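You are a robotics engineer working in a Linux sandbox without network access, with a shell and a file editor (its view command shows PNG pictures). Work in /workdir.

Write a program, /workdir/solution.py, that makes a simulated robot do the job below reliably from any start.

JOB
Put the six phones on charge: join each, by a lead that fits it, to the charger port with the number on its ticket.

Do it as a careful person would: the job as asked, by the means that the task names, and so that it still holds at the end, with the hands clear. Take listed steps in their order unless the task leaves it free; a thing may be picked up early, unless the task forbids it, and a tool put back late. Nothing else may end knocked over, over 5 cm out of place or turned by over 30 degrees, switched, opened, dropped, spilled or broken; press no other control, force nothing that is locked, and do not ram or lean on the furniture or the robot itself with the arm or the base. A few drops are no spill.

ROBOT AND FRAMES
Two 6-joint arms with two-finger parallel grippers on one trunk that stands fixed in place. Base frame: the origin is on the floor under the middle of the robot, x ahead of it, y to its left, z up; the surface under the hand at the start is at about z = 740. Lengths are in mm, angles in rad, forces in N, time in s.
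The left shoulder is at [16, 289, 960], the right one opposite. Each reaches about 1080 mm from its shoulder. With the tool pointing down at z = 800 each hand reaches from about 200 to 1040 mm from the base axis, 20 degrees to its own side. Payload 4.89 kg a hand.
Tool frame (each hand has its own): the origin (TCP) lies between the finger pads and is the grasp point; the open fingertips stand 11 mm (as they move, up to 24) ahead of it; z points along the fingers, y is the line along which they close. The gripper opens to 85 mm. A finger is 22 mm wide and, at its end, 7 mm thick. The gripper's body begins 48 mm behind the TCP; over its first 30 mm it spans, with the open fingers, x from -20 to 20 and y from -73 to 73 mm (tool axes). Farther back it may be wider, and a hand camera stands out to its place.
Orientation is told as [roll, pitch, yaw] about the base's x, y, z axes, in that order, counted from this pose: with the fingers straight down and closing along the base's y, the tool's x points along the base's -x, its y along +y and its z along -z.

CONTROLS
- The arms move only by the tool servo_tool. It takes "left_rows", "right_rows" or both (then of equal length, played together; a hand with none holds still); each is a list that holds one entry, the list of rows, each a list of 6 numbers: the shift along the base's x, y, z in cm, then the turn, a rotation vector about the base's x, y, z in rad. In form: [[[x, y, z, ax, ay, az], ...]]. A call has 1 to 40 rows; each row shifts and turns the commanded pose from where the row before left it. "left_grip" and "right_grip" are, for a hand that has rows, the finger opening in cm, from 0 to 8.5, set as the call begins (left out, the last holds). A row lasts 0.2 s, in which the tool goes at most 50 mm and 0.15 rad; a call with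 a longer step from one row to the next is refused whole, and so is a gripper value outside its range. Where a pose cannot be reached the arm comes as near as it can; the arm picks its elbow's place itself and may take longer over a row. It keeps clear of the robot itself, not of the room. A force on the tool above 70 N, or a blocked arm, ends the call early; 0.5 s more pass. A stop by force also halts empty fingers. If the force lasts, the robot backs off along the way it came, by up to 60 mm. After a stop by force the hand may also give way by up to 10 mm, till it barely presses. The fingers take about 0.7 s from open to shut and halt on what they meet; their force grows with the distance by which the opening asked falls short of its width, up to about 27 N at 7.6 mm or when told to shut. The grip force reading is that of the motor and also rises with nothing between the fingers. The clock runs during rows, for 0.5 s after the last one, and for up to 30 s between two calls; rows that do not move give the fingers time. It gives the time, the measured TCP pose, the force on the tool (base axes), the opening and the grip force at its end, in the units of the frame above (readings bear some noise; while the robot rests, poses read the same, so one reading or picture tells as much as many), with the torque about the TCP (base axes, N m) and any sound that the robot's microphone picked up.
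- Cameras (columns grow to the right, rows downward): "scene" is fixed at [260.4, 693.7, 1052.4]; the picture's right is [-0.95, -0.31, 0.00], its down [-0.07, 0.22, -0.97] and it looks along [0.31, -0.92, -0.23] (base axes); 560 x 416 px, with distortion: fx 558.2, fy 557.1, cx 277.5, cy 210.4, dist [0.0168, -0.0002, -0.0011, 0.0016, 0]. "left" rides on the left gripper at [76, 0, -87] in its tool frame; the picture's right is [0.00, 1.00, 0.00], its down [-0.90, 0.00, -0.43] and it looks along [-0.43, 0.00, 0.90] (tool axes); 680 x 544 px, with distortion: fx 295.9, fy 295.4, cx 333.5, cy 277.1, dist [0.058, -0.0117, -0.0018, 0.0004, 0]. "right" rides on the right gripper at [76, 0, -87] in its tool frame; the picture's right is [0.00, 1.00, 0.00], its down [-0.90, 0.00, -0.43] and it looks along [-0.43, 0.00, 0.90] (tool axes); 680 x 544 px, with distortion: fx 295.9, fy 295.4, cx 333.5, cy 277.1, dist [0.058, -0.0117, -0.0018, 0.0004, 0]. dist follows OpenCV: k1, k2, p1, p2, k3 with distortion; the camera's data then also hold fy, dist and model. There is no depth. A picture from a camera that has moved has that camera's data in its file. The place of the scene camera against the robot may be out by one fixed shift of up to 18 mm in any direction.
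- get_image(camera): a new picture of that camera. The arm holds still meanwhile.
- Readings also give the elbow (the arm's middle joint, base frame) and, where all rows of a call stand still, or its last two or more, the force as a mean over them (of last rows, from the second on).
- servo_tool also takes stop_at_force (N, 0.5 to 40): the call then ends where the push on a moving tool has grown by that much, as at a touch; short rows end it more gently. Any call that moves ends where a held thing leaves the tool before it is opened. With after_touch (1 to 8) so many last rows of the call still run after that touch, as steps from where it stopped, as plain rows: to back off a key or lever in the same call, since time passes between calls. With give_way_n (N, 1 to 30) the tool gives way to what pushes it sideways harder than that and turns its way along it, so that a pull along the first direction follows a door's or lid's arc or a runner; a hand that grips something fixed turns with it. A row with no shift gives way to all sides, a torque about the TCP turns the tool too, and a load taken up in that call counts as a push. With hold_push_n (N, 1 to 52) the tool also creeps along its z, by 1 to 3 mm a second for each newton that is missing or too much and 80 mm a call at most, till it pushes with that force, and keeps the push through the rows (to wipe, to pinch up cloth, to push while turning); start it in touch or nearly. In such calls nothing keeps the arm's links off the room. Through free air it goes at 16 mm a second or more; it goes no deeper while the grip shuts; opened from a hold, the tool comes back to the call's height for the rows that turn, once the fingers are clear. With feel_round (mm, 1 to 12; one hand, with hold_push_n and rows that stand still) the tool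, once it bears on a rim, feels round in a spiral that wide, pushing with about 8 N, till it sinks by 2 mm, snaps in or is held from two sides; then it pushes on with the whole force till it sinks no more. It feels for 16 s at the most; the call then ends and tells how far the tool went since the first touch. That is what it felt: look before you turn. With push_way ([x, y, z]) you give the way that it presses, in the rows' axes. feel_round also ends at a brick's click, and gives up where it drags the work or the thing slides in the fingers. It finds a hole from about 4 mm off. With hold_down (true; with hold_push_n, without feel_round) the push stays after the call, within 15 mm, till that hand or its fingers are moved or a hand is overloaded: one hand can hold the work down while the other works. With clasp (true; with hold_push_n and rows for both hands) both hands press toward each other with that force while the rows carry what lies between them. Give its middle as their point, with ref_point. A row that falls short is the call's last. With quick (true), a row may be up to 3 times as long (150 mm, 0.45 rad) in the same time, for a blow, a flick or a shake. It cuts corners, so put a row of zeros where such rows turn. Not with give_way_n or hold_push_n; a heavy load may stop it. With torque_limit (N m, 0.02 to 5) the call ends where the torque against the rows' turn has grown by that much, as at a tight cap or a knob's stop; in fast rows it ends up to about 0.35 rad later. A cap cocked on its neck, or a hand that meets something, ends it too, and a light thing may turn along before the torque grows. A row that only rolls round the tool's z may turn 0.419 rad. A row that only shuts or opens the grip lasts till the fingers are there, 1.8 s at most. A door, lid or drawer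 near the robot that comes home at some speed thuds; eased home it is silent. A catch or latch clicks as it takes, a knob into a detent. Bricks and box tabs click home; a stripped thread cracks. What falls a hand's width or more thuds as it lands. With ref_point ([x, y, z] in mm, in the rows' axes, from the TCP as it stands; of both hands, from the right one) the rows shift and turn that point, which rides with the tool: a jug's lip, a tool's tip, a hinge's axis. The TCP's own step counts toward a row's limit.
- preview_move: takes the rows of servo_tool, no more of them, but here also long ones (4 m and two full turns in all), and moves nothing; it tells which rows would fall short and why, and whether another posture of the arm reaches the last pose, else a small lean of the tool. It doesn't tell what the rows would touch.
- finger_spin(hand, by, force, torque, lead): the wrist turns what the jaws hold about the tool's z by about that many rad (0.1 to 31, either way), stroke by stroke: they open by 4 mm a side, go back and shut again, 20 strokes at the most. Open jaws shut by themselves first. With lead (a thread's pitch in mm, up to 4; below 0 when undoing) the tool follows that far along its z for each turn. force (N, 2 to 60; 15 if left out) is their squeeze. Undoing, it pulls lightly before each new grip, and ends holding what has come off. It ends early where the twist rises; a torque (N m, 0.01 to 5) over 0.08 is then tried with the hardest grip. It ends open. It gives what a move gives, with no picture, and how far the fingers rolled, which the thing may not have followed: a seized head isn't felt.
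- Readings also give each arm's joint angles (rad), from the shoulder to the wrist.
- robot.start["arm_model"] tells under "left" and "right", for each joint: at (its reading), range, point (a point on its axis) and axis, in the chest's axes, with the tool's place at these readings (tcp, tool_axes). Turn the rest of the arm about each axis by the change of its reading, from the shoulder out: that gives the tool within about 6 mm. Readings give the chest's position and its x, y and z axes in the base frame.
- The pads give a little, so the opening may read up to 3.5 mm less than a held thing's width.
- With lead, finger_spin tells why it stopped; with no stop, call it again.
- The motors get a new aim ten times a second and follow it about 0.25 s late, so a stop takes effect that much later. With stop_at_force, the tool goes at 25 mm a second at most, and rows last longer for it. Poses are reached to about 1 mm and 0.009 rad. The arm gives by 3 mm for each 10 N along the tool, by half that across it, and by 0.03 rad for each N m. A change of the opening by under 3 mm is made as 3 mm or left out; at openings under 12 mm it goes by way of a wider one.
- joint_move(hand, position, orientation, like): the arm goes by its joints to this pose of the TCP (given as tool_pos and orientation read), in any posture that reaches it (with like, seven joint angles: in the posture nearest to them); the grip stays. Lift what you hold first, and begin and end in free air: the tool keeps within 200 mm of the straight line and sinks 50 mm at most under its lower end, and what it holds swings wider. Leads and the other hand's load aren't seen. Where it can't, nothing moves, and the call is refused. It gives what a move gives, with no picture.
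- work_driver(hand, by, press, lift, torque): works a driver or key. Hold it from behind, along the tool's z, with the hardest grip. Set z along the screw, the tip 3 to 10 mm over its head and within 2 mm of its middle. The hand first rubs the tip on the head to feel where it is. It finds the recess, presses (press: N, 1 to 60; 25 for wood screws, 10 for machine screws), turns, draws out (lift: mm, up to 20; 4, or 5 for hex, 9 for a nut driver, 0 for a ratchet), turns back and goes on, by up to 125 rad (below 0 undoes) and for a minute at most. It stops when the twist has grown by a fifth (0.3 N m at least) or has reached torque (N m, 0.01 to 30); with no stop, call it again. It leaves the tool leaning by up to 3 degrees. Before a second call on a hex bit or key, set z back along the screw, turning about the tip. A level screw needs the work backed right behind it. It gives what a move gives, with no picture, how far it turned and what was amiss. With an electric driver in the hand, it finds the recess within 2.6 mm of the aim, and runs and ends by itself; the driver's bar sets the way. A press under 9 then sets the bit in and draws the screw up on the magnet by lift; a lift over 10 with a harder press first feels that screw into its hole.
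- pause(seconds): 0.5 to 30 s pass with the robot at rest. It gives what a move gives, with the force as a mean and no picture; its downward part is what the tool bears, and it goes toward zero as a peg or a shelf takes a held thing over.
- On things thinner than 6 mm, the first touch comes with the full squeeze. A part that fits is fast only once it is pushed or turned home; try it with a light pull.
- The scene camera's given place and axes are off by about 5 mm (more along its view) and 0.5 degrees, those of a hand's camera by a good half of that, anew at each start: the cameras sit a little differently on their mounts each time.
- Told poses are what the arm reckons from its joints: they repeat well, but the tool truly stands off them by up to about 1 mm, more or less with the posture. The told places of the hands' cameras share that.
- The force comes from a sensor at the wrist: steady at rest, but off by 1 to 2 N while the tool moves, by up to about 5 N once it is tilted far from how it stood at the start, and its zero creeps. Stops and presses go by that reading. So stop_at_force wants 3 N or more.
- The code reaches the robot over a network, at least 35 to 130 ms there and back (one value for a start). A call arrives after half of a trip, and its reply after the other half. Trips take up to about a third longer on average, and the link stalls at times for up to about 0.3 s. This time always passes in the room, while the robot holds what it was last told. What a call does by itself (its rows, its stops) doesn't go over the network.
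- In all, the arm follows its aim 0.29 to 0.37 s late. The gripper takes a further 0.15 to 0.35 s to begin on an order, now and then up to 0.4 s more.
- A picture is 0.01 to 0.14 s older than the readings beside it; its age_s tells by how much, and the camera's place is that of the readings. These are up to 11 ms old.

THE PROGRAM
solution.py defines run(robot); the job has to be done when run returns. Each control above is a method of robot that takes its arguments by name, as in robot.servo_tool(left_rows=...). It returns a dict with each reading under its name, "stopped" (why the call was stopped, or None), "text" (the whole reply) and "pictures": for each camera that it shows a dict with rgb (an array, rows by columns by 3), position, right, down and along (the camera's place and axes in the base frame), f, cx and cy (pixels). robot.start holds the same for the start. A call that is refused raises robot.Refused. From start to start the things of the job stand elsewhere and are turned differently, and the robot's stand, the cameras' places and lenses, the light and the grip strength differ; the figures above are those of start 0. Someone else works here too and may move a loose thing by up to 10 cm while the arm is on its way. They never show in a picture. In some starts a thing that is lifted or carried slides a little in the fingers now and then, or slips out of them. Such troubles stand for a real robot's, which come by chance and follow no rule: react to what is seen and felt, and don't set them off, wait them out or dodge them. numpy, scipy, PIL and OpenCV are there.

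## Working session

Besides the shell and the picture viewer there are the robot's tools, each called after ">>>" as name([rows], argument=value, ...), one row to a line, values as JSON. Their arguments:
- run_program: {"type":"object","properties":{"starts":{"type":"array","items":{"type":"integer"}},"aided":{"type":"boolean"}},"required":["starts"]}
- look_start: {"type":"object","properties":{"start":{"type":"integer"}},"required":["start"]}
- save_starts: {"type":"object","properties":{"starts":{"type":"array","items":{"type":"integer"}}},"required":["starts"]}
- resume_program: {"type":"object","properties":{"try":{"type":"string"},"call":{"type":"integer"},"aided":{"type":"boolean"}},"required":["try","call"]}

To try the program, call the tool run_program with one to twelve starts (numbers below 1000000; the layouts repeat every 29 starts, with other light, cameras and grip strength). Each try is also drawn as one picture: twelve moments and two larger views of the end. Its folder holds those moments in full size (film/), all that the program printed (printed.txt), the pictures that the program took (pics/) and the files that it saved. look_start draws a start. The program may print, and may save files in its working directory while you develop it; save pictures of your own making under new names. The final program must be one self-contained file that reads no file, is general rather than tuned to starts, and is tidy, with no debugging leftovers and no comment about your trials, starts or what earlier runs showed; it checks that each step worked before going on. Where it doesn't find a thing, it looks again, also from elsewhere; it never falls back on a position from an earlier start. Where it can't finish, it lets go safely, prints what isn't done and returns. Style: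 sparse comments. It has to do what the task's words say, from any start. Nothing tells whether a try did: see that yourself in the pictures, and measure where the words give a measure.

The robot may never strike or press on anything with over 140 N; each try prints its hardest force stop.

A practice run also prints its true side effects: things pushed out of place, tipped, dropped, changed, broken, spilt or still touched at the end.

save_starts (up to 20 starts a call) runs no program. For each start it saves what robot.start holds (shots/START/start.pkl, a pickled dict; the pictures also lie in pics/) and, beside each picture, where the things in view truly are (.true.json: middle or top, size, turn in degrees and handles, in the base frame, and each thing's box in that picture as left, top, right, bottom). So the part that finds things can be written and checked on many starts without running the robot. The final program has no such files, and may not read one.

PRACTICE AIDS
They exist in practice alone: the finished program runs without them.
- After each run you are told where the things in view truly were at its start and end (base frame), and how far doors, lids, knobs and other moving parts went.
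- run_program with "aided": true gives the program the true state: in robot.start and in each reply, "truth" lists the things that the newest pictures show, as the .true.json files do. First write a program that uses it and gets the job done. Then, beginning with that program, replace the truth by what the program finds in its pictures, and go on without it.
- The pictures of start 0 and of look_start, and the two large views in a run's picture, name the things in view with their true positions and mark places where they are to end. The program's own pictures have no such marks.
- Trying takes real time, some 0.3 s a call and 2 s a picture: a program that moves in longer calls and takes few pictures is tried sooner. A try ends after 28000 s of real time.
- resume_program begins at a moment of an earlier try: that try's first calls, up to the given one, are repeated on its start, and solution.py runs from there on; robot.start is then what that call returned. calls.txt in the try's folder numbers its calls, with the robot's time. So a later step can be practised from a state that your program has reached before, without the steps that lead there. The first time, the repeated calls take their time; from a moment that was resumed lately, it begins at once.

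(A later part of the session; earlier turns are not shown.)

```bash
cd /workdir; wc -l solution.py; cmp solution.py dev/solution_036.py && echo same; sed -n 1,460p solution.py
```

```text
1333 solution.py
same
"""Put six phones on charge: read the tickets, trace the leads and plug both ends of each one in."""
from collections import namedtuple
from functools import lru_cache
from itertools import combinations, permutations

import cv2
import numpy as np
from scipy import ndimage, optimize, spatial
from scipy.spatial.transform import Rotation

TABLE = 740.0
OPEN = 85.0
UP = np.array([0.0, 0.0, 1.0])
STILL = [0.0] * 6
HOLES = {"wide": (13.6, 5.7), "flat": (9.7, 3.6), "round": (4.7, 4.7)}
Shape = namedtuple("Shape", "width height nose nose_width nose_height")
SHAPES = {"wide": Shape(16, 9, 9, 12.3, 4.5), "flat": Shape(12, 8, 7, 8.4, 2.6), "round": Shape(9, 9, 14, 3.4, 1)}
KINDS = {"white": ("flat", "wide"), "black": ("round", "wide")}
BODY, RELIEF = 25.0, 10.0
AXIS = TABLE + 4.5
CABLE = 330.0
STRIDE = 4.0
PITCH = -0.35
TIP = 23.8
CARRY = TABLE + 62
PLAY = (0.06, 0.025)
SOCKET_HEIGHT = 32.0
FINGER_ROOM = 25.0
WORK_DEPTH = 425.0


class Unable(Exception):
    pass


def attitude(yaw=0.0, pitch=0.0, roll=0.0):
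    return Rotation.from_euler("xyz", [roll, pitch, yaw]).as_matrix() @ np.diag([-1.0, 1.0, -1.0])


def sample(image, uv):
    flat = np.asarray(uv, np.float32).reshape(1, -1, 2)
    values = [cv2.remap(image, flat[:, i:i + 32000], None, cv2.INTER_LINEAR, borderMode=cv2.BORDER_REPLICATE)
              for i in range(0, flat.shape[1], 32000)]
    return np.concatenate(values, 1).reshape(np.shape(uv)[:-1])


def blur(image, sigma):
    return cv2.GaussianBlur(image, (0, 0), sigma)


def disc(size):
    return cv2.getStructuringElement(cv2.MORPH_ELLIPSE, (size, size))


class View:
    """A picture with its camera; fix is the mount's shift and turn in the camera's axes."""

    def __init__(self, picture, fix=np.zeros(6)):
        u, _, v = np.linalg.svd([picture[k] for k in ("right", "down", "along")])
        self.origin = np.asarray(picture["position"], float) + fix[:3] @ u @ v
        self.axes = Rotation.from_rotvec(fix[3:]).as_matrix() @ u @ v
        self.focal = np.array([picture["f"], picture.get("fy", picture["f"])])
        self.centre = np.array([picture["cx"], picture["cy"]])
        self.dist = np.asarray(picture.get("dist", np.zeros(5)), float)
        self.rgb = picture["rgb"]

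    def project(self, points):
        q = (np.asarray(points, float) - self.origin) @ self.axes.T
        depth = np.maximum(q[..., 2], 1e-3)
        x, y = q[..., 0] / depth, q[..., 1] / depth
        r = np.minimum(x * x + y * y, 3.0)
        k1, k2, p1, p2, k3 = self.dist
        gain = 1 + r * (k1 + r * (k2 + r * k3))
        bent = [x * gain + 2 * p1 * x * y + p2 * (r + 2 * x * x), y * gain + p1 * (r + 2 * y * y) + 2 * p2 * x * y]
        return np.stack(bent, -1) * self.focal + self.centre

    def drop(self, points, height):
        """Where the lines of sight through points meet a level plane."""
        rays = np.asarray(points, float) - self.origin
        return self.origin + rays * ((height - self.origin[2]) / rays[..., 2:])

    def warp(self, image, points):
        uv = self.project(points).astype(np.float32)
        return cv2.remap(image, uv[..., 0], uv[..., 1], cv2.INTER_LINEAR)


def calibrate(picture, position, axes, opening):
    """The hand camera's mounting error, from the grey backs of the two open finger pads."""
    spots = []
    for side in (1, -1):
        inner, outer = side * (opening / 2 + 1.27), side * (opening / 2 + 6.5)
        spots += [[11, inner, z, 0, side, 0] for z in np.linspace(-24.5, 5, 16)]
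        spots += [[11, outer, z, 0, -side, 0] for z in np.linspace(-24.5, -3, 12)]
        spots += [[11, y, -26.5, 0, 0, 1] for y in np.linspace(inner + 1.5 * side, outer - side, 6)]
    spots = np.array(spots)
    points, inward = position + spots[:, :3] @ axes.T, spots[:, 3:] @ axes.T
    grey = picture["rgb"].astype(np.float32).mean(2)
    view, soft = View(picture), blur(grey, 1.5)
    steps = [np.arange(-span, span + 0.1, 0.8) for span in (7.2, 7.2, 12.8)]
    shifts = np.stack(np.meshgrid(*steps), -1).reshape(-1, 1, 3)
    bright, dark = (sample(soft, view.project((points + s * inward)[::2] - shifts @ view.axes)) for s in (0.7, -0.7))
    fix = np.r_[shifts[np.sqrt(np.clip(bright - dark, 0, None)).sum(1).argmax(), 0], 0, 0, 0]
    grey = blur(grey, 0.7)
    spread = np.array([2, 2, 4, 0.003, 0.003, 0.003])
    for reach in (4, 2, 2):
        view = View(picture, fix)
        uv = view.project(points)
        normal = (view.project(points + np.cross(inward, axes[:, 0])) - uv)[:, ::-1] * [1, -1]
        normal *= ((view.project(points + inward) - uv) * normal).sum(1, keepdims=True)
        normal /= np.linalg.norm(normal, axis=1, keepdims=True)
        offsets = np.arange(-reach, reach + 0.01, 0.1)
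        bright, dark = (sample(grey, uv[:, None] + (offsets[:, None] + s) * normal[:, None]) for s in (0.7, -0.7))
        weight = np.clip(bright - dark - 0.6 * (bright - dark).max(1, keepdims=True), 1e-6, None)
        edge = uv + (weight @ offsets / weight.sum(1))[:, None] * normal

        def misfit(f):
            return np.r_[((View(picture, f).project(points) - edge) * normal).sum(1) / 0.3, f / spread]

        fix = optimize.least_squares(misfit, fix, loss="soft_l1", x_scale=spread).x
    return fix


class Hand:
    """One arm: its readings, its commanded pose and its camera."""

    def __init__(self, robot, side):
        self.robot, self.side = robot, side
        self.sign = 1 if side == "left" else -1
        self.read(robot.start)
        self.aim, self.aim_axes = self.position, self.axes
        picture = robot.start["pictures"][side]
        self.fix = calibrate(picture, self.position, self.axes, self.opening)
        self.lens = (View(picture, self.fix).origin - self.position) @ self.axes
        self.base = np.add(robot.start["chest position"], robot.start["arm_model"][side]["point"][0])
        self.park = np.array([480.0, 380 * self.sign, 1120]), attitude()
        self.wall = -np.inf

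    def read(self, reply):
        self.position = np.array(reply[self.side + "_tool_pos"])
        self.axes = attitude(*reply[self.side + "_orientation"][::-1])
        self.force = np.array(reply[self.side + "_force"])
        self.opening = reply[self.side + "_gripper_width"]

    def rows(self, path, step):
        rows = []
        for position, axes in path:
            shift = np.asarray(position) - self.aim
            turn = Rotation.from_matrix(axes @ self.aim_axes.T).as_rotvec()
            count = int(np.ceil(max(1, np.linalg.norm(shift) / step, np.linalg.norm(turn) / 0.14)))
            rows += [np.r_[shift / 10, turn] / count] * count
            self.aim, self.aim_axes = np.array(position, float), axes
        return [list(map(float, row)) for row in rows]

    def room(self, position, axes):
        """What the arm has to spare at this pose, in reach and toward the side wall."""
        wrist = position - 242 * axes[:, 2] - self.base
        bearing = np.arctan2(wrist[1], wrist[0]) + self.sign * np.arcsin(134 / max(np.hypot(*wrist[:2]), 134))
        inward = self.sign * np.array([np.sin(bearing), -np.cos(bearing), 0])
        forward = self.sign * np.cross(inward, axes[:, 2])
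        forearm_end = wrist - 100 * forward / np.linalg.norm(forward) - 127 * inward
        return min(800 - np.linalg.norm(forearm_end), self.base[1] + forearm_end[1] - self.wall - 80)

    def viewpoint(self, lens, axes):
        """The tool pose that puts the camera at lens, or as near to it as the arm has room for."""
        position = np.asarray(lens, float) - axes @ self.lens
        for _ in range(40):
            if self.room(position, axes) < 0:
                position[:2] += 0.02 * ([500, 150 * self.sign] - position[:2])
        return position, axes

    def look(self):
        view = View(self.robot.get_image(camera=self.side)["pictures"][self.side], self.fix)
        view.finger_row = view.project(self.position + self.axes @ [11, 0, 27 - self.opening / 6.5])[1] - 4
        return view


def move(paths, step=45.0, grip=None, rest=0, **options):
    """Play the hands' paths, lists of (position, axes), together."""
    rows = {hand: hand.rows(path, step) for hand, path in paths.items()}
    length = max(map(len, rows.values())) + rest
    for first in range(0, length, 40):
        orders = dict(options)
        for hand, own in rows.items():
            orders[hand.side + "_rows"] = [(own + [STILL] * length)[first:min(first + 40, length)]]
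            if grip is not None:
                orders[hand.side + "_grip"] = float(grip) / 10
        reply = hand.robot.servo_tool(**orders)
        if reply["stopped"]:
            break
    for hand in paths:
        hand.read(reply)
        if reply["stopped"] or (not options and np.linalg.norm(hand.force) < 3.5):
            hand.aim, hand.aim_axes = hand.position, hand.axes
    return reply


def level_grid(x0, x1, y0, y1, height, cell=1.0):
    x, y = np.meshgrid(np.arange(x0, x1, cell), np.arange(y0, y1, cell), indexing="ij")
    return np.stack([x, y, np.full_like(x, height)], -1)


def find_charger(view):
    """Front face x and middle y of the one broad white box with dark print on it."""
    grid = level_grid(450, 1150, -500, 400, TABLE + 56, 2.0)
    rgb = view.warp(view.rgb, grid).astype(np.float32)
    low = rgb.min(2)
    pale = (low > 0.72 * rgb.max(2)) & (low > 0.5 * np.percentile(low, 99))
    solid = ndimage.binary_fill_holes(cv2.morphologyEx(pale.astype(np.uint8), cv2.MORPH_CLOSE, disc(3)))
    labels, count = ndimage.label(cv2.morphologyEx(solid.astype(np.uint8), cv2.MORPH_OPEN, np.ones((17, 25))))
    for label in range(1, count + 1):
        blob = labels == label
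        points = grid[blob]
        depth, width = np.ptp(points[:, :2], axis=0)
        if 70 < depth < 200 and 160 < width < 280 and (~pale[blob]).mean() > 0.02:
            rear = points[points[:, 0] > points[:, 0].max() - 60]
            front = view.drop([np.percentile(points[:, 0], 0.5), 0, TABLE + 56], TABLE)[0]
            return front, (rear[:, 1].min() + rear[:, 1].max()) / 2
    return None


def find_digits(view, face, y0, y1, height):
    """Bold dark digits on a pale ground, left to right, as (y, picture of the digit)."""
    grid = level_grid(face - 2, face + 150, y0, y1, height, 0.5)
    rgb = blur(view.warp(view.rgb, grid).astype(np.float32), 0.8)
    low, red = rgb.min(2), rgb[..., 0]
    ground = cv2.morphologyEx(cv2.morphologyEx(low, cv2.MORPH_OPEN, disc(11)), cv2.MORPH_CLOSE, np.ones((1, 57)))
    ink = (1 - red / (ground + 1)) * (ground > 0.4 * np.percentile(ground, 98))
    labels, _ = ndimage.label(cv2.morphologyEx((ink > 0.45).astype(np.uint8), cv2.MORPH_OPEN, disc(3)))
    digits = []
    for label, (rows, cols) in enumerate(ndimage.find_objects(labels), 1):
        tall, wide = rows.stop - rows.start, cols.stop - cols.start
        if 28 < tall < 64 and 0.2 < wide / tall < 0.9 and (low[rows, cols] > 0.75 * ground[rows, cols]).any():
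            middle = (cols.start + cols.stop - 1) / 2, (rows.start + rows.stop - 1) / 2
            patch = cv2.getRectSubPix(blur((labels == label).astype(np.float32), 1.0), (tall, tall), middle)
            patch = cv2.resize(patch, (24, 24), interpolation=cv2.INTER_AREA).ravel()
            patch -= patch.mean()
            digits.append((y0 + middle[0] / 2, patch / np.linalg.norm(patch)))
    return sorted(digits, key=lambda digit: -digit[0])


def outline(kind, grow):
    half = np.array(HOLES[kind]) / 2
    if kind == "round":
        angles = np.linspace(0, 2 * np.pi, 32, endpoint=False)
        return (half[0] + grow) * np.c_[0 * angles, np.cos(angles), np.sin(angles)]
    long_sides = [[0, y, s * (half[1] + grow)] for s in (1, -1) for y in np.linspace(1 - half[0], half[0] - 1, 10)]
    ends = [[0, s * (half[0] + grow), z] for s in (1, -1) for z in np.linspace(0.8 - half[1], half[1] - 0.8, 6)]
    return np.array(long_sides + ends)


def find_socket(views, guess, kinds):
    """Triangulate the dark hole in its pale rim near guess: its place, kind and contrast."""
    views = sorted(views, key=lambda view: abs(view.origin[1] - guess[1]))[:3]
    views = [view for view in views if abs(view.origin[1] - guess[1]) < 110]
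    images = [blur(np.log(view.rgb.mean(2, dtype=np.float32) + 10), 0.4) for view in views]
    across = np.arange(-16, 16.1, 0.4)
    plane = np.stack(np.meshgrid([0], across, across, indexing="ij"), -1)[0] + guess
    found = []
    for kind in kinds:
        rim, hole = outline(kind, 0.45), outline(kind, -0.45)
        kernel = np.zeros((41, 41), np.float32)
        for ring, weight in ((outline(kind, 0.4), 1), (outline(kind, -0.8), -1)):
            np.add.at(kernel, tuple(np.rint(ring[:, 1:] / 0.4 + 20).astype(int).T), weight)
        peaks = []
        for depth in np.arange(-24, 6, 0.5):
            points = plane + [depth, 0, 0]
            response = cv2.matchTemplate(sum(v.warp(i, points) for v, i in zip(views, images)), kernel, cv2.TM_CCORR)
            row, col = np.unravel_index(response.argmax(), response.shape)
            peaks.append((response.max(), points[row + 20, col + 20]))

        def contrast(p):
            return np.mean([sample(i, v.project(p + rim)) - sample(i, v.project(p + hole))
                            for v, i in zip(views, images)])

        place = climb(contrast, max(peaks, key=lambda peak: peak[0])[1], [0.3] * 3)
        found.append((place, kind, contrast(place)))
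    return max(found, key=lambda item: item[2])


def climb(score, start, steps):
    simplex = start + np.r_[np.zeros((1, len(start))), np.diag(steps)]
    options = {"initial_simplex": simplex, "xatol": 0.01, "fatol": 1e-3, "maxfev": 250}
    return optimize.minimize(lambda p: -score(p), start, method="Nelder-Mead", options=options).x


def ahead(heading):
    return np.stack([np.cos(heading), np.sin(heading), 0 * heading], -1)


def wrap(angle):
    return (angle + np.pi) % (2 * np.pi) - np.pi


def planar(numbers):
    return np.stack([numbers.real, numbers.imag], -1)


class Chart:
    """A plan of the table from pictures taken at one place: what is white, black or thicker than a cable."""

    def __init__(self, views, x0, x1, y0, y1, cell):
        self.view, self.corner, self.cell = views[0], np.array([x0, y0]), cell
        self.grid = level_grid(x0, x1, y0, y1, AXIS, cell)
        self.seen = np.zeros(self.grid.shape[:2], bool)
        self.white, self.black = np.zeros((2,) + self.seen.shape, np.float32)
        for view in views:
            uv = view.project(self.grid)
            seen = (uv > 3).all(2) & (uv[..., 0] < view.rgb.shape[1] - 4) & (uv[..., 1] < view.finger_row)
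            fresh = seen & ~self.seen
            for own, new in zip((self.white, self.black), self.unmix(view, seen)):
                own[fresh] = new[fresh]
            self.seen |= seen
        self.cover = self.white + self.black
        self.bulk = cv2.morphologyEx(self.cover, cv2.MORPH_OPEN, disc(int(7.5 / cell) | 1))

    def unmix(self, view, seen):
        pixels = view.rgb[::3, ::3].reshape(-1, 3).astype(np.float32)
        pale = pixels[pixels.min(1) >= np.percentile(pixels.min(1), 98)].mean(0)
        balance = pale.mean() / pale
        pixels *= balance
        mat = np.median(pixels[pixels[:, 1] > 1.25 * pixels[:, 0] + 5], axis=0)
        tint = mat - mat.mean()
        rgb = view.warp(view.rgb.astype(np.float32) * balance, self.grid)
        light = rgb.mean(2)
        green = rgb @ (tint * mat.mean() / (tint @ tint))
        hue = (blur(green, 1) - 2) / (blur(light, 1) + 1)
        bare = ((hue > 0.65) & seen).astype(np.float32) + 1e-9
        small = [cv2.resize(layer, None, fx=self.cell / 4, fy=self.cell / 4, interpolation=cv2.INTER_AREA)
                 for layer in (light * bare, green * bare, bare)]
        small = [cv2.resize(blur(layer, 2) + 0.02 * blur(layer, 10) + 1e-5 * layer.mean(), bare.shape[::-1])
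                 for layer in small]
        mat_light, mat_green = small[0] / small[2] + 1, small[1] / small[2] + 1
        stray = np.linalg.norm(rgb - light[..., None] - green[..., None] * tint / mat.mean(), axis=2) / (light + 25)
        plain = np.clip((0.45 - stray) / 0.2, 0, 1)
        cover = np.clip((0.72 - np.clip(green / mat_green, 0, 1) * plain) / 0.5, 0, 1)
        cover *= np.clip((0.85 - hue * plain * mat_light / mat_green) / 0.25, 0, 1)
        bright = np.maximum(mat_light, 0.8 * np.median(mat_light))
        white = cover * np.clip((light / bright - 0.95) / 0.25, 0, 1)
        return white, cover - white

    def at(self, layer, points):
        return sample(layer, ((np.asarray(points)[..., :2] - self.corner) / self.cell)[..., ::-1])

    def shown(self, places, heights):
        """Where the chart shows points at these places (complex) and heights."""
        below = complex(*self.view.origin[:2])
        return planar(below + (places - below) * ((self.view.origin[2] - AXIS) / (self.view.origin[2] - heights)))


class Plug:
    """A plug; its pose is x, y, heading, rise over the table and tilt, nose up."""

    def __init__(self, kind, colour, pose, score=1.0, socket=None):
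        self.kind, self.colour, self.score, self.socket, self.shape = kind, colour, score, socket, SHAPES[kind]
        self.pose = np.r_[pose, 0.0, 0.0][:5]
        self.middle = np.r_[self.pose[:2], TABLE + self.shape.height / 2 + self.pose[3]]
        self.heading, self.tilt = float(wrap(self.pose[2])), self.pose[4]
        self.tail, self.tip = self.point(-BODY / 2 - RELIEF), self.point(BODY / 2 + self.shape.nose)

    def point(self, along):
        return self.middle + np.multiply.outer(along, np.cos(self.tilt) * ahead(self.heading) + np.sin(self.tilt) * UP)

    def settled(self):
        """This plug put flat or resting on one end, where the fit is near to that."""
        tilt = self.tilt * (abs(self.tilt) > (0.05 if self.colour == "white" else 0.125))
        nose = -tilt * (BODY / 2 + self.shape.nose) - (self.shape.height - self.shape.nose_height) / 2
        resting = max(abs(tilt) * BODY / 2, nose)
        pose = self.pose if self.pose[3] > resting + 3.5 else [*self.pose[:3], resting, tilt]
        return Plug(self.kind, self.colour, pose, self.score)

    def clearance(self, outline):
        """How far the plug lies outside this polygon."""
        return -max(cv2.pointPolygonTest(outline, (x, y), True) for x, y, _ in self.point([-20, 0, 12]).tolist())


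@lru_cache
def plug_edges(kind):
    """Rows of: place along and across, outward normal, half height, weight, is metal."""
    shape = SHAPES[kind]
    w, h, n, m, end = shape.width / 2, shape.height / 2 - 1, shape.nose_width / 2, shape.nose_height / 2, BODY / 2
    rows = [[a, w, 0, 1, 1.2 if kind == "round" else h, 1, 0] for a in np.linspace(2 - end, end - 2, 7)]
    rows += [[-end, b, -1, 0, h, (w - 3) / 2.5, 0] for b in np.linspace(4, max(4, w - 1), 2)]
    rows += [[end, (w + n) / 2, 1, 0, h, 1, 0], [end + shape.nose, n / 2, 1, 0, m, 1.5, 1]]
    rows += [[end + a * shape.nose, n, 0, 1, m, 0.7, 1] for a in (0.4, 0.75)]
    rows += [[-end - a, b, 0, 1, 0.8, 0.8, 0] for a, b in ((4, 3), (8, 2.5), (13, 2))]
    return np.r_[rows, np.array(rows) * [1, -1, 1, -1, 1, 1, 1]]


def plug_score(chart, kind, colour, poses, margin):
    """How well plugs at these poses fit the chart, 1 at best."""
    edges, layer = plug_edges(kind), getattr(chart, colour)
    place, normal, (half, weight, metal) = edges[:, :2] @ [1, 1j], edges[:, 2:4] @ [1, 1j], edges[:, 4:].T
    x, y, heading, rise, tilt = poses.T[..., None]

    def shown(spots, above):
        places = x + 1j * y + np.exp(1j * heading) * (spots - (1 - np.cos(tilt)) * spots.real - np.sin(tilt) * above)
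        return chart.shown(places, TABLE + SHAPES[kind].height / 2 + rise + np.sin(tilt) * spots.real + above)

    rims = np.array([place - normal * np.minimum(margin, np.abs(place.imag)), place + normal * margin])
    points = shown(rims[:, None, None], np.array([half, -half])[:, None])
    within, beyond = np.where(metal, chart.at(chart.cover, points), chart.at(layer, points)).min(1)
    core = chart.at(layer, shown(np.linspace(-9, 9, 5), 0)).mean(1)
    return (within - beyond) @ weight / weight.sum() + 0.5 * (core - 1)


def lattice(*values):
    return np.stack(np.meshgrid(*values, indexing="ij"), -1).reshape(-1, len(values))


def fit_plug(charts, kind, colour, pose, flat=True):
    def score(poses, margin):
        return np.mean([plug_score(chart, kind, colour, poses, margin) for chart in charts], 0)

    around = lattice(*[[0, -1, 1]] * 3, *[[0] if flat else [0, -1, 1]] * 2) * [1, 1, 0.06, 1.5, 0.08]
    if not flat:
        lifts = lattice(np.arange(0, 26, 1.5), np.arange(-0.42, 0.43, 0.07))
        sight = charts[0].view.origin - [*pose[:2], AXIS]
        poses = pose + np.c_[np.outer(lifts[:, 0], sight[:2] / sight[2]), 0 * lifts[:, 0], lifts]
        pose = poses[score(poses, 2.0).argmax()]
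    finest = max(1.2 * charts[0].cell, 0.8)
    for step, margin in ((1.6, 2.2), (0.8, 1.5), (0.4, finest), (0.15, finest)):
        for _ in range(5):
            scores = score(pose + step * around, margin)
            pose = (pose + step * around)[scores.argmax()]
            if scores.argmax() == 0:
                break
    return Plug(kind, colour, pose, scores.max())


def lump(charts, plug):
    """The x, y and heading of a plug-sized thing near this plug, whichever way up it lies."""
    poses = lattice(*[np.arange(-18, 19, 2)] * 2, np.arange(-4, 5) * 0.2, np.arange(0, 22, 3)) + [*plug.pose[:3], AXIS]
    x, y, heading, z = poses.T[..., None]
    places = x + 1j * y + np.exp(1j * heading) * (lattice(np.linspace(-12, 12, 5), [-4, 0, 4]) @ [1, 1j])
    filled = np.min([chart.at(np.minimum(3 * chart.cover, 1), chart.shown(places, z)) for chart in charts], 0).mean(1)
    best = poses[filled.argmax()]
    near = (filled > filled.max() - 0.07) & (np.linalg.norm((poses - best)[:, :2], axis=1) < 10)
    return poses[near, :3].mean(0) if filled.max() > 0.7 else plug.pose[:3]


def find_plugs(chart, allowed):
    """Likely plugs in the allowed cells of the chart; they may overlap."""
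    found = []
    for colour, kinds in KINDS.items():
        mass = blur(getattr(chart, colour), 3 / chart.cell)
        seeds = (mass > 0.62) & (mass > cv2.dilate(mass, disc(int(5 / chart.cell) | 1)) - 0.03) & allowed
        seeds = chart.grid[seeds][:, :2]
        seeds = seeds[np.unique(np.round(seeds / 3), axis=0, return_index=True)[1]]
        poses = np.c_[np.repeat(seeds, 24, 0), np.tile(lattice(np.arange(24) * np.pi / 12, [0], [0]), (len(seeds), 1))]
        scores = np.max([plug_score(chart, kind, colour, poses, 2.5) for kind in kinds], 0) if len(seeds) else [0]
        while np.max(scores) > 0.38:
            pose = poses[scores.argmax()]
            found += [fit_plug([chart], kind, colour, pose) for kind in kinds]
            scores[(np.hypot(*(poses - pose)[:, :2].T) < 7) & (np.abs(wrap(poses[:, 2] - pose[2])) < 0.7)] = 0
    return found


def overlap(plug, other):
    spine = np.linspace(-20, 14, 12)
    return np.linalg.norm(plug.point(spine[3:])[:, None] - other.point(spine), axis=2).min(1).mean() < 8.5
```

```bash
cd /workdir; sed -n 460,900p solution.py
```

```text
    return np.linalg.norm(plug.point(spine[3:])[:, None] - other.point(spine), axis=2).min(1).mean() < 8.5


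def distinct(plugs):
    """The best plug at each place, and one of the other kind where that fits nearly as well."""
    kept = []
    for plug in sorted(plugs, key=lambda plug: -plug.score):
        rivals = [other for other in kept if overlap(plug, other)]
        if all(rival.kind != plug.kind and rival.score < plug.score + 0.12 for rival in rivals):
            kept.append(plug)
    return kept


def merged(first, second, colour):
    """The cost of a cable of this colour passing each cell, from the first chart where it has seen the cell."""
    own, cover = (np.where(first.seen, getattr(first, name), getattr(second, name)) for name in (colour, "cover"))
    own = blur(own, 1.0)
    cost = 1 - np.maximum(own / max(0.5, np.percentile(own[own > 0.3], 30)) * 0.9, 0.6 * blur(cover, 1.0))
    return np.where(first.seen | second.seen, np.clip(cost, 0, 1), 0.6).astype(np.float32)


def trace(chart, cost, plug, goals):
    """Beam search along a plug's cable. Gives each goal's cost and path, and last the best path to anywhere."""
    turns = np.arange(-4, 5) * 0.11
    place, heading, total = np.array([complex(*plug.tail[:2])]), np.array([plug.heading + np.pi]), np.zeros(1)
    history, arrivals = [(place, [0])], [(np.inf, 0, 0)] * len(goals)
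    for step in range(1, int((CABLE + 45) / STRIDE)):
        parent = np.repeat(np.arange(len(place)), len(turns))
        heading = (heading[:, None] + turns).ravel()
        place = place[parent] + STRIDE * np.exp(1j * heading)
        total = (total[:, None] + 5 * turns ** 2).ravel() + 3 * chart.at(cost, planar(place)) ** 2
        order = np.argsort(total)
        order = order[total[order] < total[order[0]] + 14]
        bins = np.rint(np.c_[planar(place) / 2, wrap(heading) / 0.2][order]) @ [1e6, 1e2, 1]
        keep = order[np.sort(np.unique(bins, return_index=True)[1])[:500]]
        place, heading, total = place[keep], heading[keep], total[keep]
        history.append((place, parent[keep]))
        for index, goal in enumerate(goals if step * STRIDE > CABLE - 70 else ()):
            miss = (complex(*goal.tail[:2]) - place) * np.exp(-1j * goal.heading)
            hanging = 6 * bool(plug.socket or goal.socket)
            excess = (step * STRIDE + miss.real - CABLE - hanging) / (6 + hanging)
            final = (total + (miss.imag / 2.5) ** 2 + (miss.real / 4) ** 2 + (wrap(heading - goal.heading) / 0.45) ** 2
                     + 4 * np.log1p(excess ** 2))
            arrivals[index] = min(arrivals[index], (final.min(), step, final.argmin()))

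    def path(step, index):
        points = []
        for places, parents in history[step::-1]:
            points.append(places[index])
            index = parents[index]
        return planar(np.array(points[::-1]))

    endings = [arrival[1:] for arrival in arrivals] + [(int((CABLE + RELIEF + BODY) / STRIDE) - 1, 0)]
    return [arrival[0] for arrival in arrivals], [path(*ending) for ending in endings]


def drape(first, second):
    """Roughly how a cable comes to lie between two plugs."""
    t = np.linspace(0, 1, 60)[:, None]
    for bulge in range(0, 300, 10):
        curve = (first.tail + (second.tail - first.tail) * t * t * (3 - 2 * t)
                 - 3 * bulge * t * (1 - t) * ((1 - t) * ahead(first.heading) + t * ahead(second.heading)))
        if np.linalg.norm(np.diff(curve, axis=0), axis=1).sum() > CABLE - 10:
            break
    return curve


class Grip(namedtuple("Grip", "centre heading width pitch lean", defaults=[0.0])):
    """Where the fingertips come down round a thing of this width; they pitch along its heading and lean across it."""

    @property
    def opening(self):
        return max(self.width + 8, 13)

    def untwisted(self):
        return self._replace(heading=wrap(self.heading + np.pi * (abs(self.heading) > 1.65)))

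    def pose(self, roll=0.0):
        axes = attitude(self.heading, 0, self.lean + roll) @ attitude() @ attitude(0, self.pitch)
        position = np.r_[self.centre[:2], 0] - axes @ [0, 0, TIP]
        position[2] = TABLE + 11 * abs(axes[2, 0]) + (self.opening / 2 + 7) * abs(axes[2, 1]) - TIP * axes[2, 2]
        return position, axes

    def pose_for(self, hand):
        """The least rolled pose that this arm has room for."""
        poses = (self.pose(roll) for roll in (0, -0.05, -0.1, -0.15))
        return next((pose for pose in poses if hand.room(*pose) > 0), None)

    def fingertips(self):
        return self.centre[:2] + np.outer([1, -1], (self.opening / 2 + 3.5) * ahead(self.heading + np.pi / 2)[:2])

    def front(self):
        """The largest x that the fingers reach at the height of the charger or under it."""
        along, across = np.cos(self.heading), abs(np.sin(self.heading))
        low = 11 * abs(along) + (self.opening / 2 + 7) * across
        high = 20 * abs(along) + (self.opening / 2 + 32 + 80 * abs(self.lean)) * across
        return self.centre[0] + max(low, high + 50 * np.tan(self.pitch) * along)

    def clutter(self, chart, layer="cover"):
        """How much lies under each of the fingers, from 0 to 1."""
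        across = np.linspace(self.width / 2 + 1 + 3.5 * chart.cell, self.opening / 2 + 7.5, 6)
        spots = np.add.outer(np.linspace(-12, 10, 12), 1j * np.outer([1, -1], across))
        points = planar(complex(*self.centre[:2]) + np.exp(1j * self.heading) * spots)
        return np.sort(chart.at(getattr(chart, layer), points).swapaxes(0, 1).reshape(2, -1))[:, -4:].mean(1)


def glide(hand, *path, **options):
    reply = move({hand: path}, **options)
    if reply["stopped"]:
        raise Unable(f"the {hand.side} arm was stopped: {reply['stopped']}")


def lower(hand, position, axes):
    """Go down along the fingers till they touch, at about this pose. Gives how much sooner they did."""
    if not move({hand: [(position - 7 * axes[:, 2], axes)]}, step=5, stop_at_force=6)["stopped"]:
        move({hand: [(position + 4 * axes[:, 2], axes)]}, step=1.2, stop_at_force=4)
    return hand.position[2] - position[2]


def take(hand, grip, leeway=2.5):
    """Close the fingers just above the table or what lies on it. Gives the table's height as this arm reckons it."""
    position, axes = grip.pose_for(hand)
    glide(hand, (position - 60 * axes[:, 2], axes), grip=grip.opening, rest=1)
    early = lower(hand, position, axes)
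    if early > leeway:
        raise Unable("something is in the way of the fingers")
    glide(hand, (position + min(early + 1.3, 4.8) * UP, axes))
    glide(hand, (hand.aim, axes), grip=0, rest=5)
    if hand.opening < grip.width / 3:
        raise Unable("the fingers closed on nothing")
    return TABLE + np.clip(early, -1, 1)


def let_go(hand):
    glide(hand, (hand.aim, hand.aim_axes), grip=min(max(hand.opening + 7, 13), OPEN), rest=4)
    glide(hand, (hand.aim - 75 * hand.aim_axes[:, 2], hand.aim_axes), step=25)


def lay(hand, grip):
    position, axes = grip.pose_for(hand)
    glide(hand, (position - 8 * axes[:, 2], axes), step=8)
    move({hand: [(position + UP, axes)]}, step=2, stop_at_force=4)
    let_go(hand)


def push(hand, position, force):
    """Push toward this position, then ease off. True if a plug has snapped in."""
    snaps = hand.robot.snaps
    move({hand: [(position, hand.aim_axes)]}, step=1.2, stop_at_force=force)
    if np.linalg.norm(hand.force) > 8:
        move({hand: [(hand.position - [1.5, 0, 0], hand.aim_axes)]})
    return hand.robot.snaps > snaps


def probe(hand, tip, axes, place, depth):
    """One straight push of the held plug at place. Gives where its tip stuck, or None if it snapped in."""
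    mouth = place - axes @ tip
    glide(hand, (mouth - [5, 0, 0], axes), step=3, rest=1)
    for force in (22, 35):
        if push(hand, mouth + [depth + force / 4, 0, 0], force):
            return None
        if hand.position[0] < mouth[0] + depth - 2:
            break
    stop = hand.position + hand.axes @ tip
    glide(hand, (mouth - [5, 0, 0], axes), step=3)
    return stop


def likeliest_angles(tried, depths):
    """The pitch and roll to try next: a plug jams the deeper, the less it is out of line."""
    angles = lattice(np.arange(-0.21, 0.22, 0.03), np.arange(-0.15, 0.16, 0.015))
    off = np.linalg.norm((angles[:, None] - tried) / PLAY, axis=2)
    misfit = np.var(4 / np.maximum(off, 1) - depths, axis=1) * len(tried) / 0.3
    ruled_out = (20 / (1 + (off / 0.9) ** 6)).sum(1)
    return angles[(misfit + ruled_out + np.linalg.norm(angles / [0.08, 0.05], axis=1)).argmin()]


def insert(hand, tip, axes, place, depth):
    """Feel for the hole with the held plug, then for the angle that doesn't jam. True once it has snapped in."""
    glide(hand, (place - axes @ tip - [8, 0, 0], axes), step=12, rest=2)
    stops = []
    for side, up in ((0, 0), (0, 2), (0, -2), (2, 0), (-2, 0), (0, -4), (0, 4), (0, -6), (0, 6)):
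        stops.append(probe(hand, tip, axes, place + [0, side, up], depth))
        if stops[-1] is None:
            return True
        if np.ptp(stops, axis=0)[0] > 1.3:
            break
    if np.ptp(stops, axis=0)[0] < 0.7:
        return False
    tried, stops = [np.zeros(2)], [max(stops, key=lambda stop: stop[0])]
    for _ in range(14):
        depths = [stop[0] for stop in stops]
        tried.append(likeliest_angles(tried, depths))
        turned = attitude(0, *tried[-1]) @ attitude() @ axes
        stops.append(probe(hand, tip, turned, np.r_[place[0], stops[np.argmax(depths)][1:]], depth))
        if stops[-1] is None:
            return True
    return False


class Listener:
    """The robot, with counts of the sounds heard: a plug snaps in and pops out."""

    def __init__(self, robot):
        self.robot, self.start, self.snaps, self.pops = robot, robot.start, 0, 0

    def hear(self, reply):
        heard = " ".join(line for line in reply["text"].splitlines() if line.startswith("heard"))
        self.snaps += heard.count("snap")
        self.pops += heard.count("pop")
        return reply

    def servo_tool(self, **orders):
        try:
            return self.hear(self.robot.servo_tool(**orders))
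        except self.robot.Refused as refusal:
            raise Unable(f"a move was refused: {refusal}")

    def get_image(self, camera):
        return self.hear(self.robot.get_image(camera=camera))


class Socket:
    """A hole as each hand that serves it has measured it; the colour of its plug and the hand that put that in."""

    def __init__(self, y, kinds):
        self.y, self.kinds, self.places, self.contrasts = y, kinds, {}, {}
        self.colour = self.hand = None
        self.tries = self.shifts = self.misses = 0

    @property
    def place(self):
        return np.mean(list(self.places.values()), 0)


class Link:
    """A phone's socket and the port that its ticket names."""

    def __init__(self, number, phone, port):
        self.number, self.phone, self.port, self.sockets = number, phone, port, (phone, port)
        self.draws = 0

    @property
    def begun(self):
        return self.phone.colour or self.port.colour

    @property
    def done(self):
        return self.phone.colour and self.port.colour


class Lead:
    """The small and the wide plug, the cable from one to the other, and how sure it is that they belong together."""

    def __init__(self, plugs, path, margin):
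        self.plugs, self.path, self.margin = plugs, path, margin
        self.link, self.keep_off, self.above, self.overlaid = None, [], [], np.zeros(len(path), bool)

    @property
    def loose_ends(self):
        return [end for end in (0, 1) if not self.plugs[end].socket]

    def path_from(self, end):
        return self.path[::-1] if end else self.path

    def pin(self, end):
        """The first place, from this end to just past the middle, where another cable may lie on this one."""
        overlaid = self.overlaid[::-1] if end else self.overlaid
        return next(iter(np.flatnonzero(overlaid[:int(0.6 * CABLE / STRIDE)])), None)

    def winding(self, end, reach, point):
        """How far the cable, held at reach and drawn to point, would be bent back round one that lies on it."""
        pin = self.pin(end)
        return 0 if pin is None or pin < reach else max(0, self.path_from(end)[pin, 0] + 20 - point[0])

    def crossing(self, end, point):
        """How far this end, put at point, would stray toward or over its mate's side, which coils the cable."""
        mate, sockets = self.plugs[1 - end], self.link.sockets
        forward, left = (point - mate.middle)[:2]
        left -= min(forward, 0) * np.tan(np.clip(mate.heading, -0.7, 0.7))
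        return max(0, 30 - left * np.sign(sockets[end].y - sockets[1 - end].y))


def gaps(points, leads):
    """The distance of each point from the cables of these leads."""
    return np.min([spatial.distance.cdist(points, lead.path).min(1) for lead in leads], axis=0, initial=np.inf)


def cable_grips(path):
    ways = path[4:-10:2] - path[10:-4:2]
    return [Grip(spot, heading, 5, 0) for spot, heading in zip(path[7::2], np.arctan2(ways[:, 1], ways[:, 0]))]


def best_pairs(costs, count):
    """The cheapest count pairs of a row and a column, and their cost."""
    rows, columns = costs.shape
    padded = np.pad(costs, ((0, columns - count), (0, rows - count)))
    padded[rows:, columns:] = 1e6
    pairs = [(i, j) for i, j in zip(*optimize.linear_sum_assignment(padded)) if i < rows and j < columns]
    return sum(costs[pair] for pair in pairs), pairs


def threat(plug, outline):
    """About 1 if a cable along this outline would cover or shut in the plug, 0 if it stays well away."""
    clearance = plug.clearance(outline)
    return np.clip((FINGER_ROOM + 7 - clearance) / 14, 0, 1) + 0.01 * max(0, -clearance)


class Job:
    def __init__(self, robot):
        self.robot = Listener(robot)
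        self.hands = self.left, self.right = Hand(self.robot, "left"), Hand(self.robot, "right")
        self.links, self.leads, self.finished, self.plugs, self.charts = [], [], [], [], {}

    @property
    def sockets(self):
        return [socket for link in self.links for socket in link.sockets]

    def side_of(self, point):
        return self.left if point[1] > self.middle else self.right

    def travel(self, hand, pose, grip=OPEN):
        """Go there through free air, with the other arm out of the way."""
        move({**{other: [other.park] for other in self.hands}, hand: [pose]}, grip=grip, rest=1)

    def visit(self, hand, lens, axes):
        self.travel(hand, hand.viewpoint(lens, axes))
        return hand.look()

    # The charger and the phones

    def find_fixture(self):
        for x, y in ((620, 20), (680, -60), (560, -100), (640, 120)):
            found = find_charger(self.visit(self.left, [x, y, 1090], attitude(0, PITCH)))
            if found:
                self.face, self.middle = found
                self.right.wall = self.middle - 520
                return
        raise Unable("the charger was not found")

    def digits(self, hand, first, last, height, count):
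        for x, y in ((-60, 0), (-30, 30), (-90, -20), (-45, 60)):
            lens = [self.face + x, self.middle + (first + last) / 2 + y, TABLE + 220]
            view = self.visit(hand, lens, attitude(0, PITCH))
            digits = find_digits(view, self.face, self.middle + first, self.middle + last, TABLE + height)
            if len(digits) == count:
                return digits
        raise Unable("the numbers could not be read")

    def read_tickets(self):
        tickets = self.digits(self.left, 105, 380, 38, 3) + self.digits(self.right, -380, -105, 38, 3)
        labels = self.digits(self.right, -105, 105, 56, 6)
        likeness = np.array([[ticket @ label for _, label in labels] for _, ticket in tickets])
        for row, column in zip(*optimize.linear_sum_assignment(-likeness)):
            if likeness[row, column] < 0.8:
                raise Unable("a ticket matches no port")
            phone, port = Socket(tickets[row][0], ("flat", "round")), Socket(labels[column][0], ("wide",))
            self.links.append(Link(column + 1, phone, port))

    def measure(self, hand, sockets):
        """Find these sockets with this hand's camera. Gives those that show an empty hole."""
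        if not sockets:
            return []
        ys = [socket.y for socket in sockets]
        stops = np.linspace(max(ys) + 45, min(ys) - 45, 3 + int(np.ptp(ys) / 80))
        views = [self.visit(hand, [self.face - 128, y, TABLE + 103], attitude(0, -0.6)) for y in stops]
        glide(hand, (hand.aim + [-40, 0, 80], hand.aim_axes))
        empty = []
        for socket in sockets:
            guess = np.array([self.face, socket.y, TABLE + SOCKET_HEIGHT])
            place, kind, contrast = find_socket(views, guess, socket.kinds)
            if contrast > max(0.22, 0.7 * socket.contrasts.get(hand, 0)) and abs(place[2] - guess[2]) < 3.5:
                socket.places[hand], socket.y, socket.kinds = place, place[1], (kind,)
                socket.contrasts.setdefault(hand, contrast)
                empty.append(socket)
        return empty

    def serves(self, hand, socket):
        return (hand.sign * (socket.y - self.middle) > -60
                and hand.room(np.array([self.face - 20, socket.y, TABLE + 54]), attitude(0, PITCH)) > -10)

    def find_sockets(self):
        for hand in self.hands:
            for _ in range(3):
                self.measure(hand, [own for own in self.sockets if self.serves(hand, own) and hand not in own.places])
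        if not all(socket.places for socket in self.sockets):
            raise Unable("a socket was not found")
        self.face = np.median([link.port.place[0] for link in self.links])

    # The leads

    def seated(self, socket):
        """A plugged-in plug where the survey shows it."""
        middle = self.charts[self.side_of(socket.place)].view.drop(socket.place - [BODY / 2, 0, 0], AXIS)
        return Plug(socket.kinds[0], socket.colour, [*middle[:2], 0], socket=socket)

    def loose_plugs(self, chart, wanted):
        x, y = chart.grid[..., 0], chart.grid[..., 1]
        allowed = wanted & (x < self.face + np.where(abs(y - self.middle) < 105, -4, 12))
        for socket in self.sockets:
            if socket.colour:
                spot = chart.view.drop(socket.place - [BODY / 2, 0, 0], AXIS)
                allowed &= (abs(x - spot[0]) > 22) | (abs(y - spot[1]) > 12)
        return [plug for plug in find_plugs(chart, allowed) if plug.score > 0.4]

    def survey(self, offset):
        views = {hand: [] for hand in self.hands}
        lenses = {hand: offset + [self.face - 170, self.middle + 180 * hand.sign, TABLE + 280] for hand in views}
        for pitch in (-0.22, 0.45):
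            move({hand: [hand.viewpoint(lenses[hand], attitude(0, pitch))] for hand in views}, grip=OPEN, rest=1)
            for hand in views:
                views[hand].insert(0, hand.look())
        self.take_stock(views)

    def take_stock(self, views):
        plugs = []
        for hand in self.hands:
            bounds = self.face - WORK_DEPTH, self.face + 40, self.middle - 520, self.middle + 520
            chart = Chart(views[hand], *bounds, 1.0)
            aside = hand.sign * (chart.grid[..., 1] - self.middle)
            plugs += self.loose_plugs(chart, (aside > -20) & (aside < 470))
            self.charts[hand] = chart
        for old in (lead.plugs[end] for lead in self.leads for end in lead.loose_ends):
            plug = fit_plug([self.charts[self.side_of(old.middle)]], old.kind, old.colour, old.pose * [1, 1, 1, 0, 0])
            plug.score += 0.15
            plugs += [plug] * int(plug.score > 0.35)
        self.plugs = distinct(plugs)
        self.plugs += [self.seated(socket) for link in self.links for socket in link.sockets
                       if socket.colour and not link.done]
        self.leads = [lead for colour in KINDS for lead in self.pair_up(colour)]
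        pairs = ([self.seated(socket) for socket in link.sockets] for link in self.links if link.done)
        self.finished = [Lead(pair, self.follow(pair[0], pair[1:])[1][0], 0) for pair in pairs]
        for lead in self.leads:
            self.mark_overlaid(lead)

    def mark_overlaid(self, lead):
        """Where cables meet, the colour tells which is on top; of two that look alike, either may be."""
        chart = self.charts[self.side_of(lead.plugs[0].middle)]
        small, wide = (plug.point(np.linspace(-20, 10, 11))[:, :2] for plug in lead.plugs)
        line = np.r_[small, lead.path, wide]
        for other in self.leads + self.finished:
```

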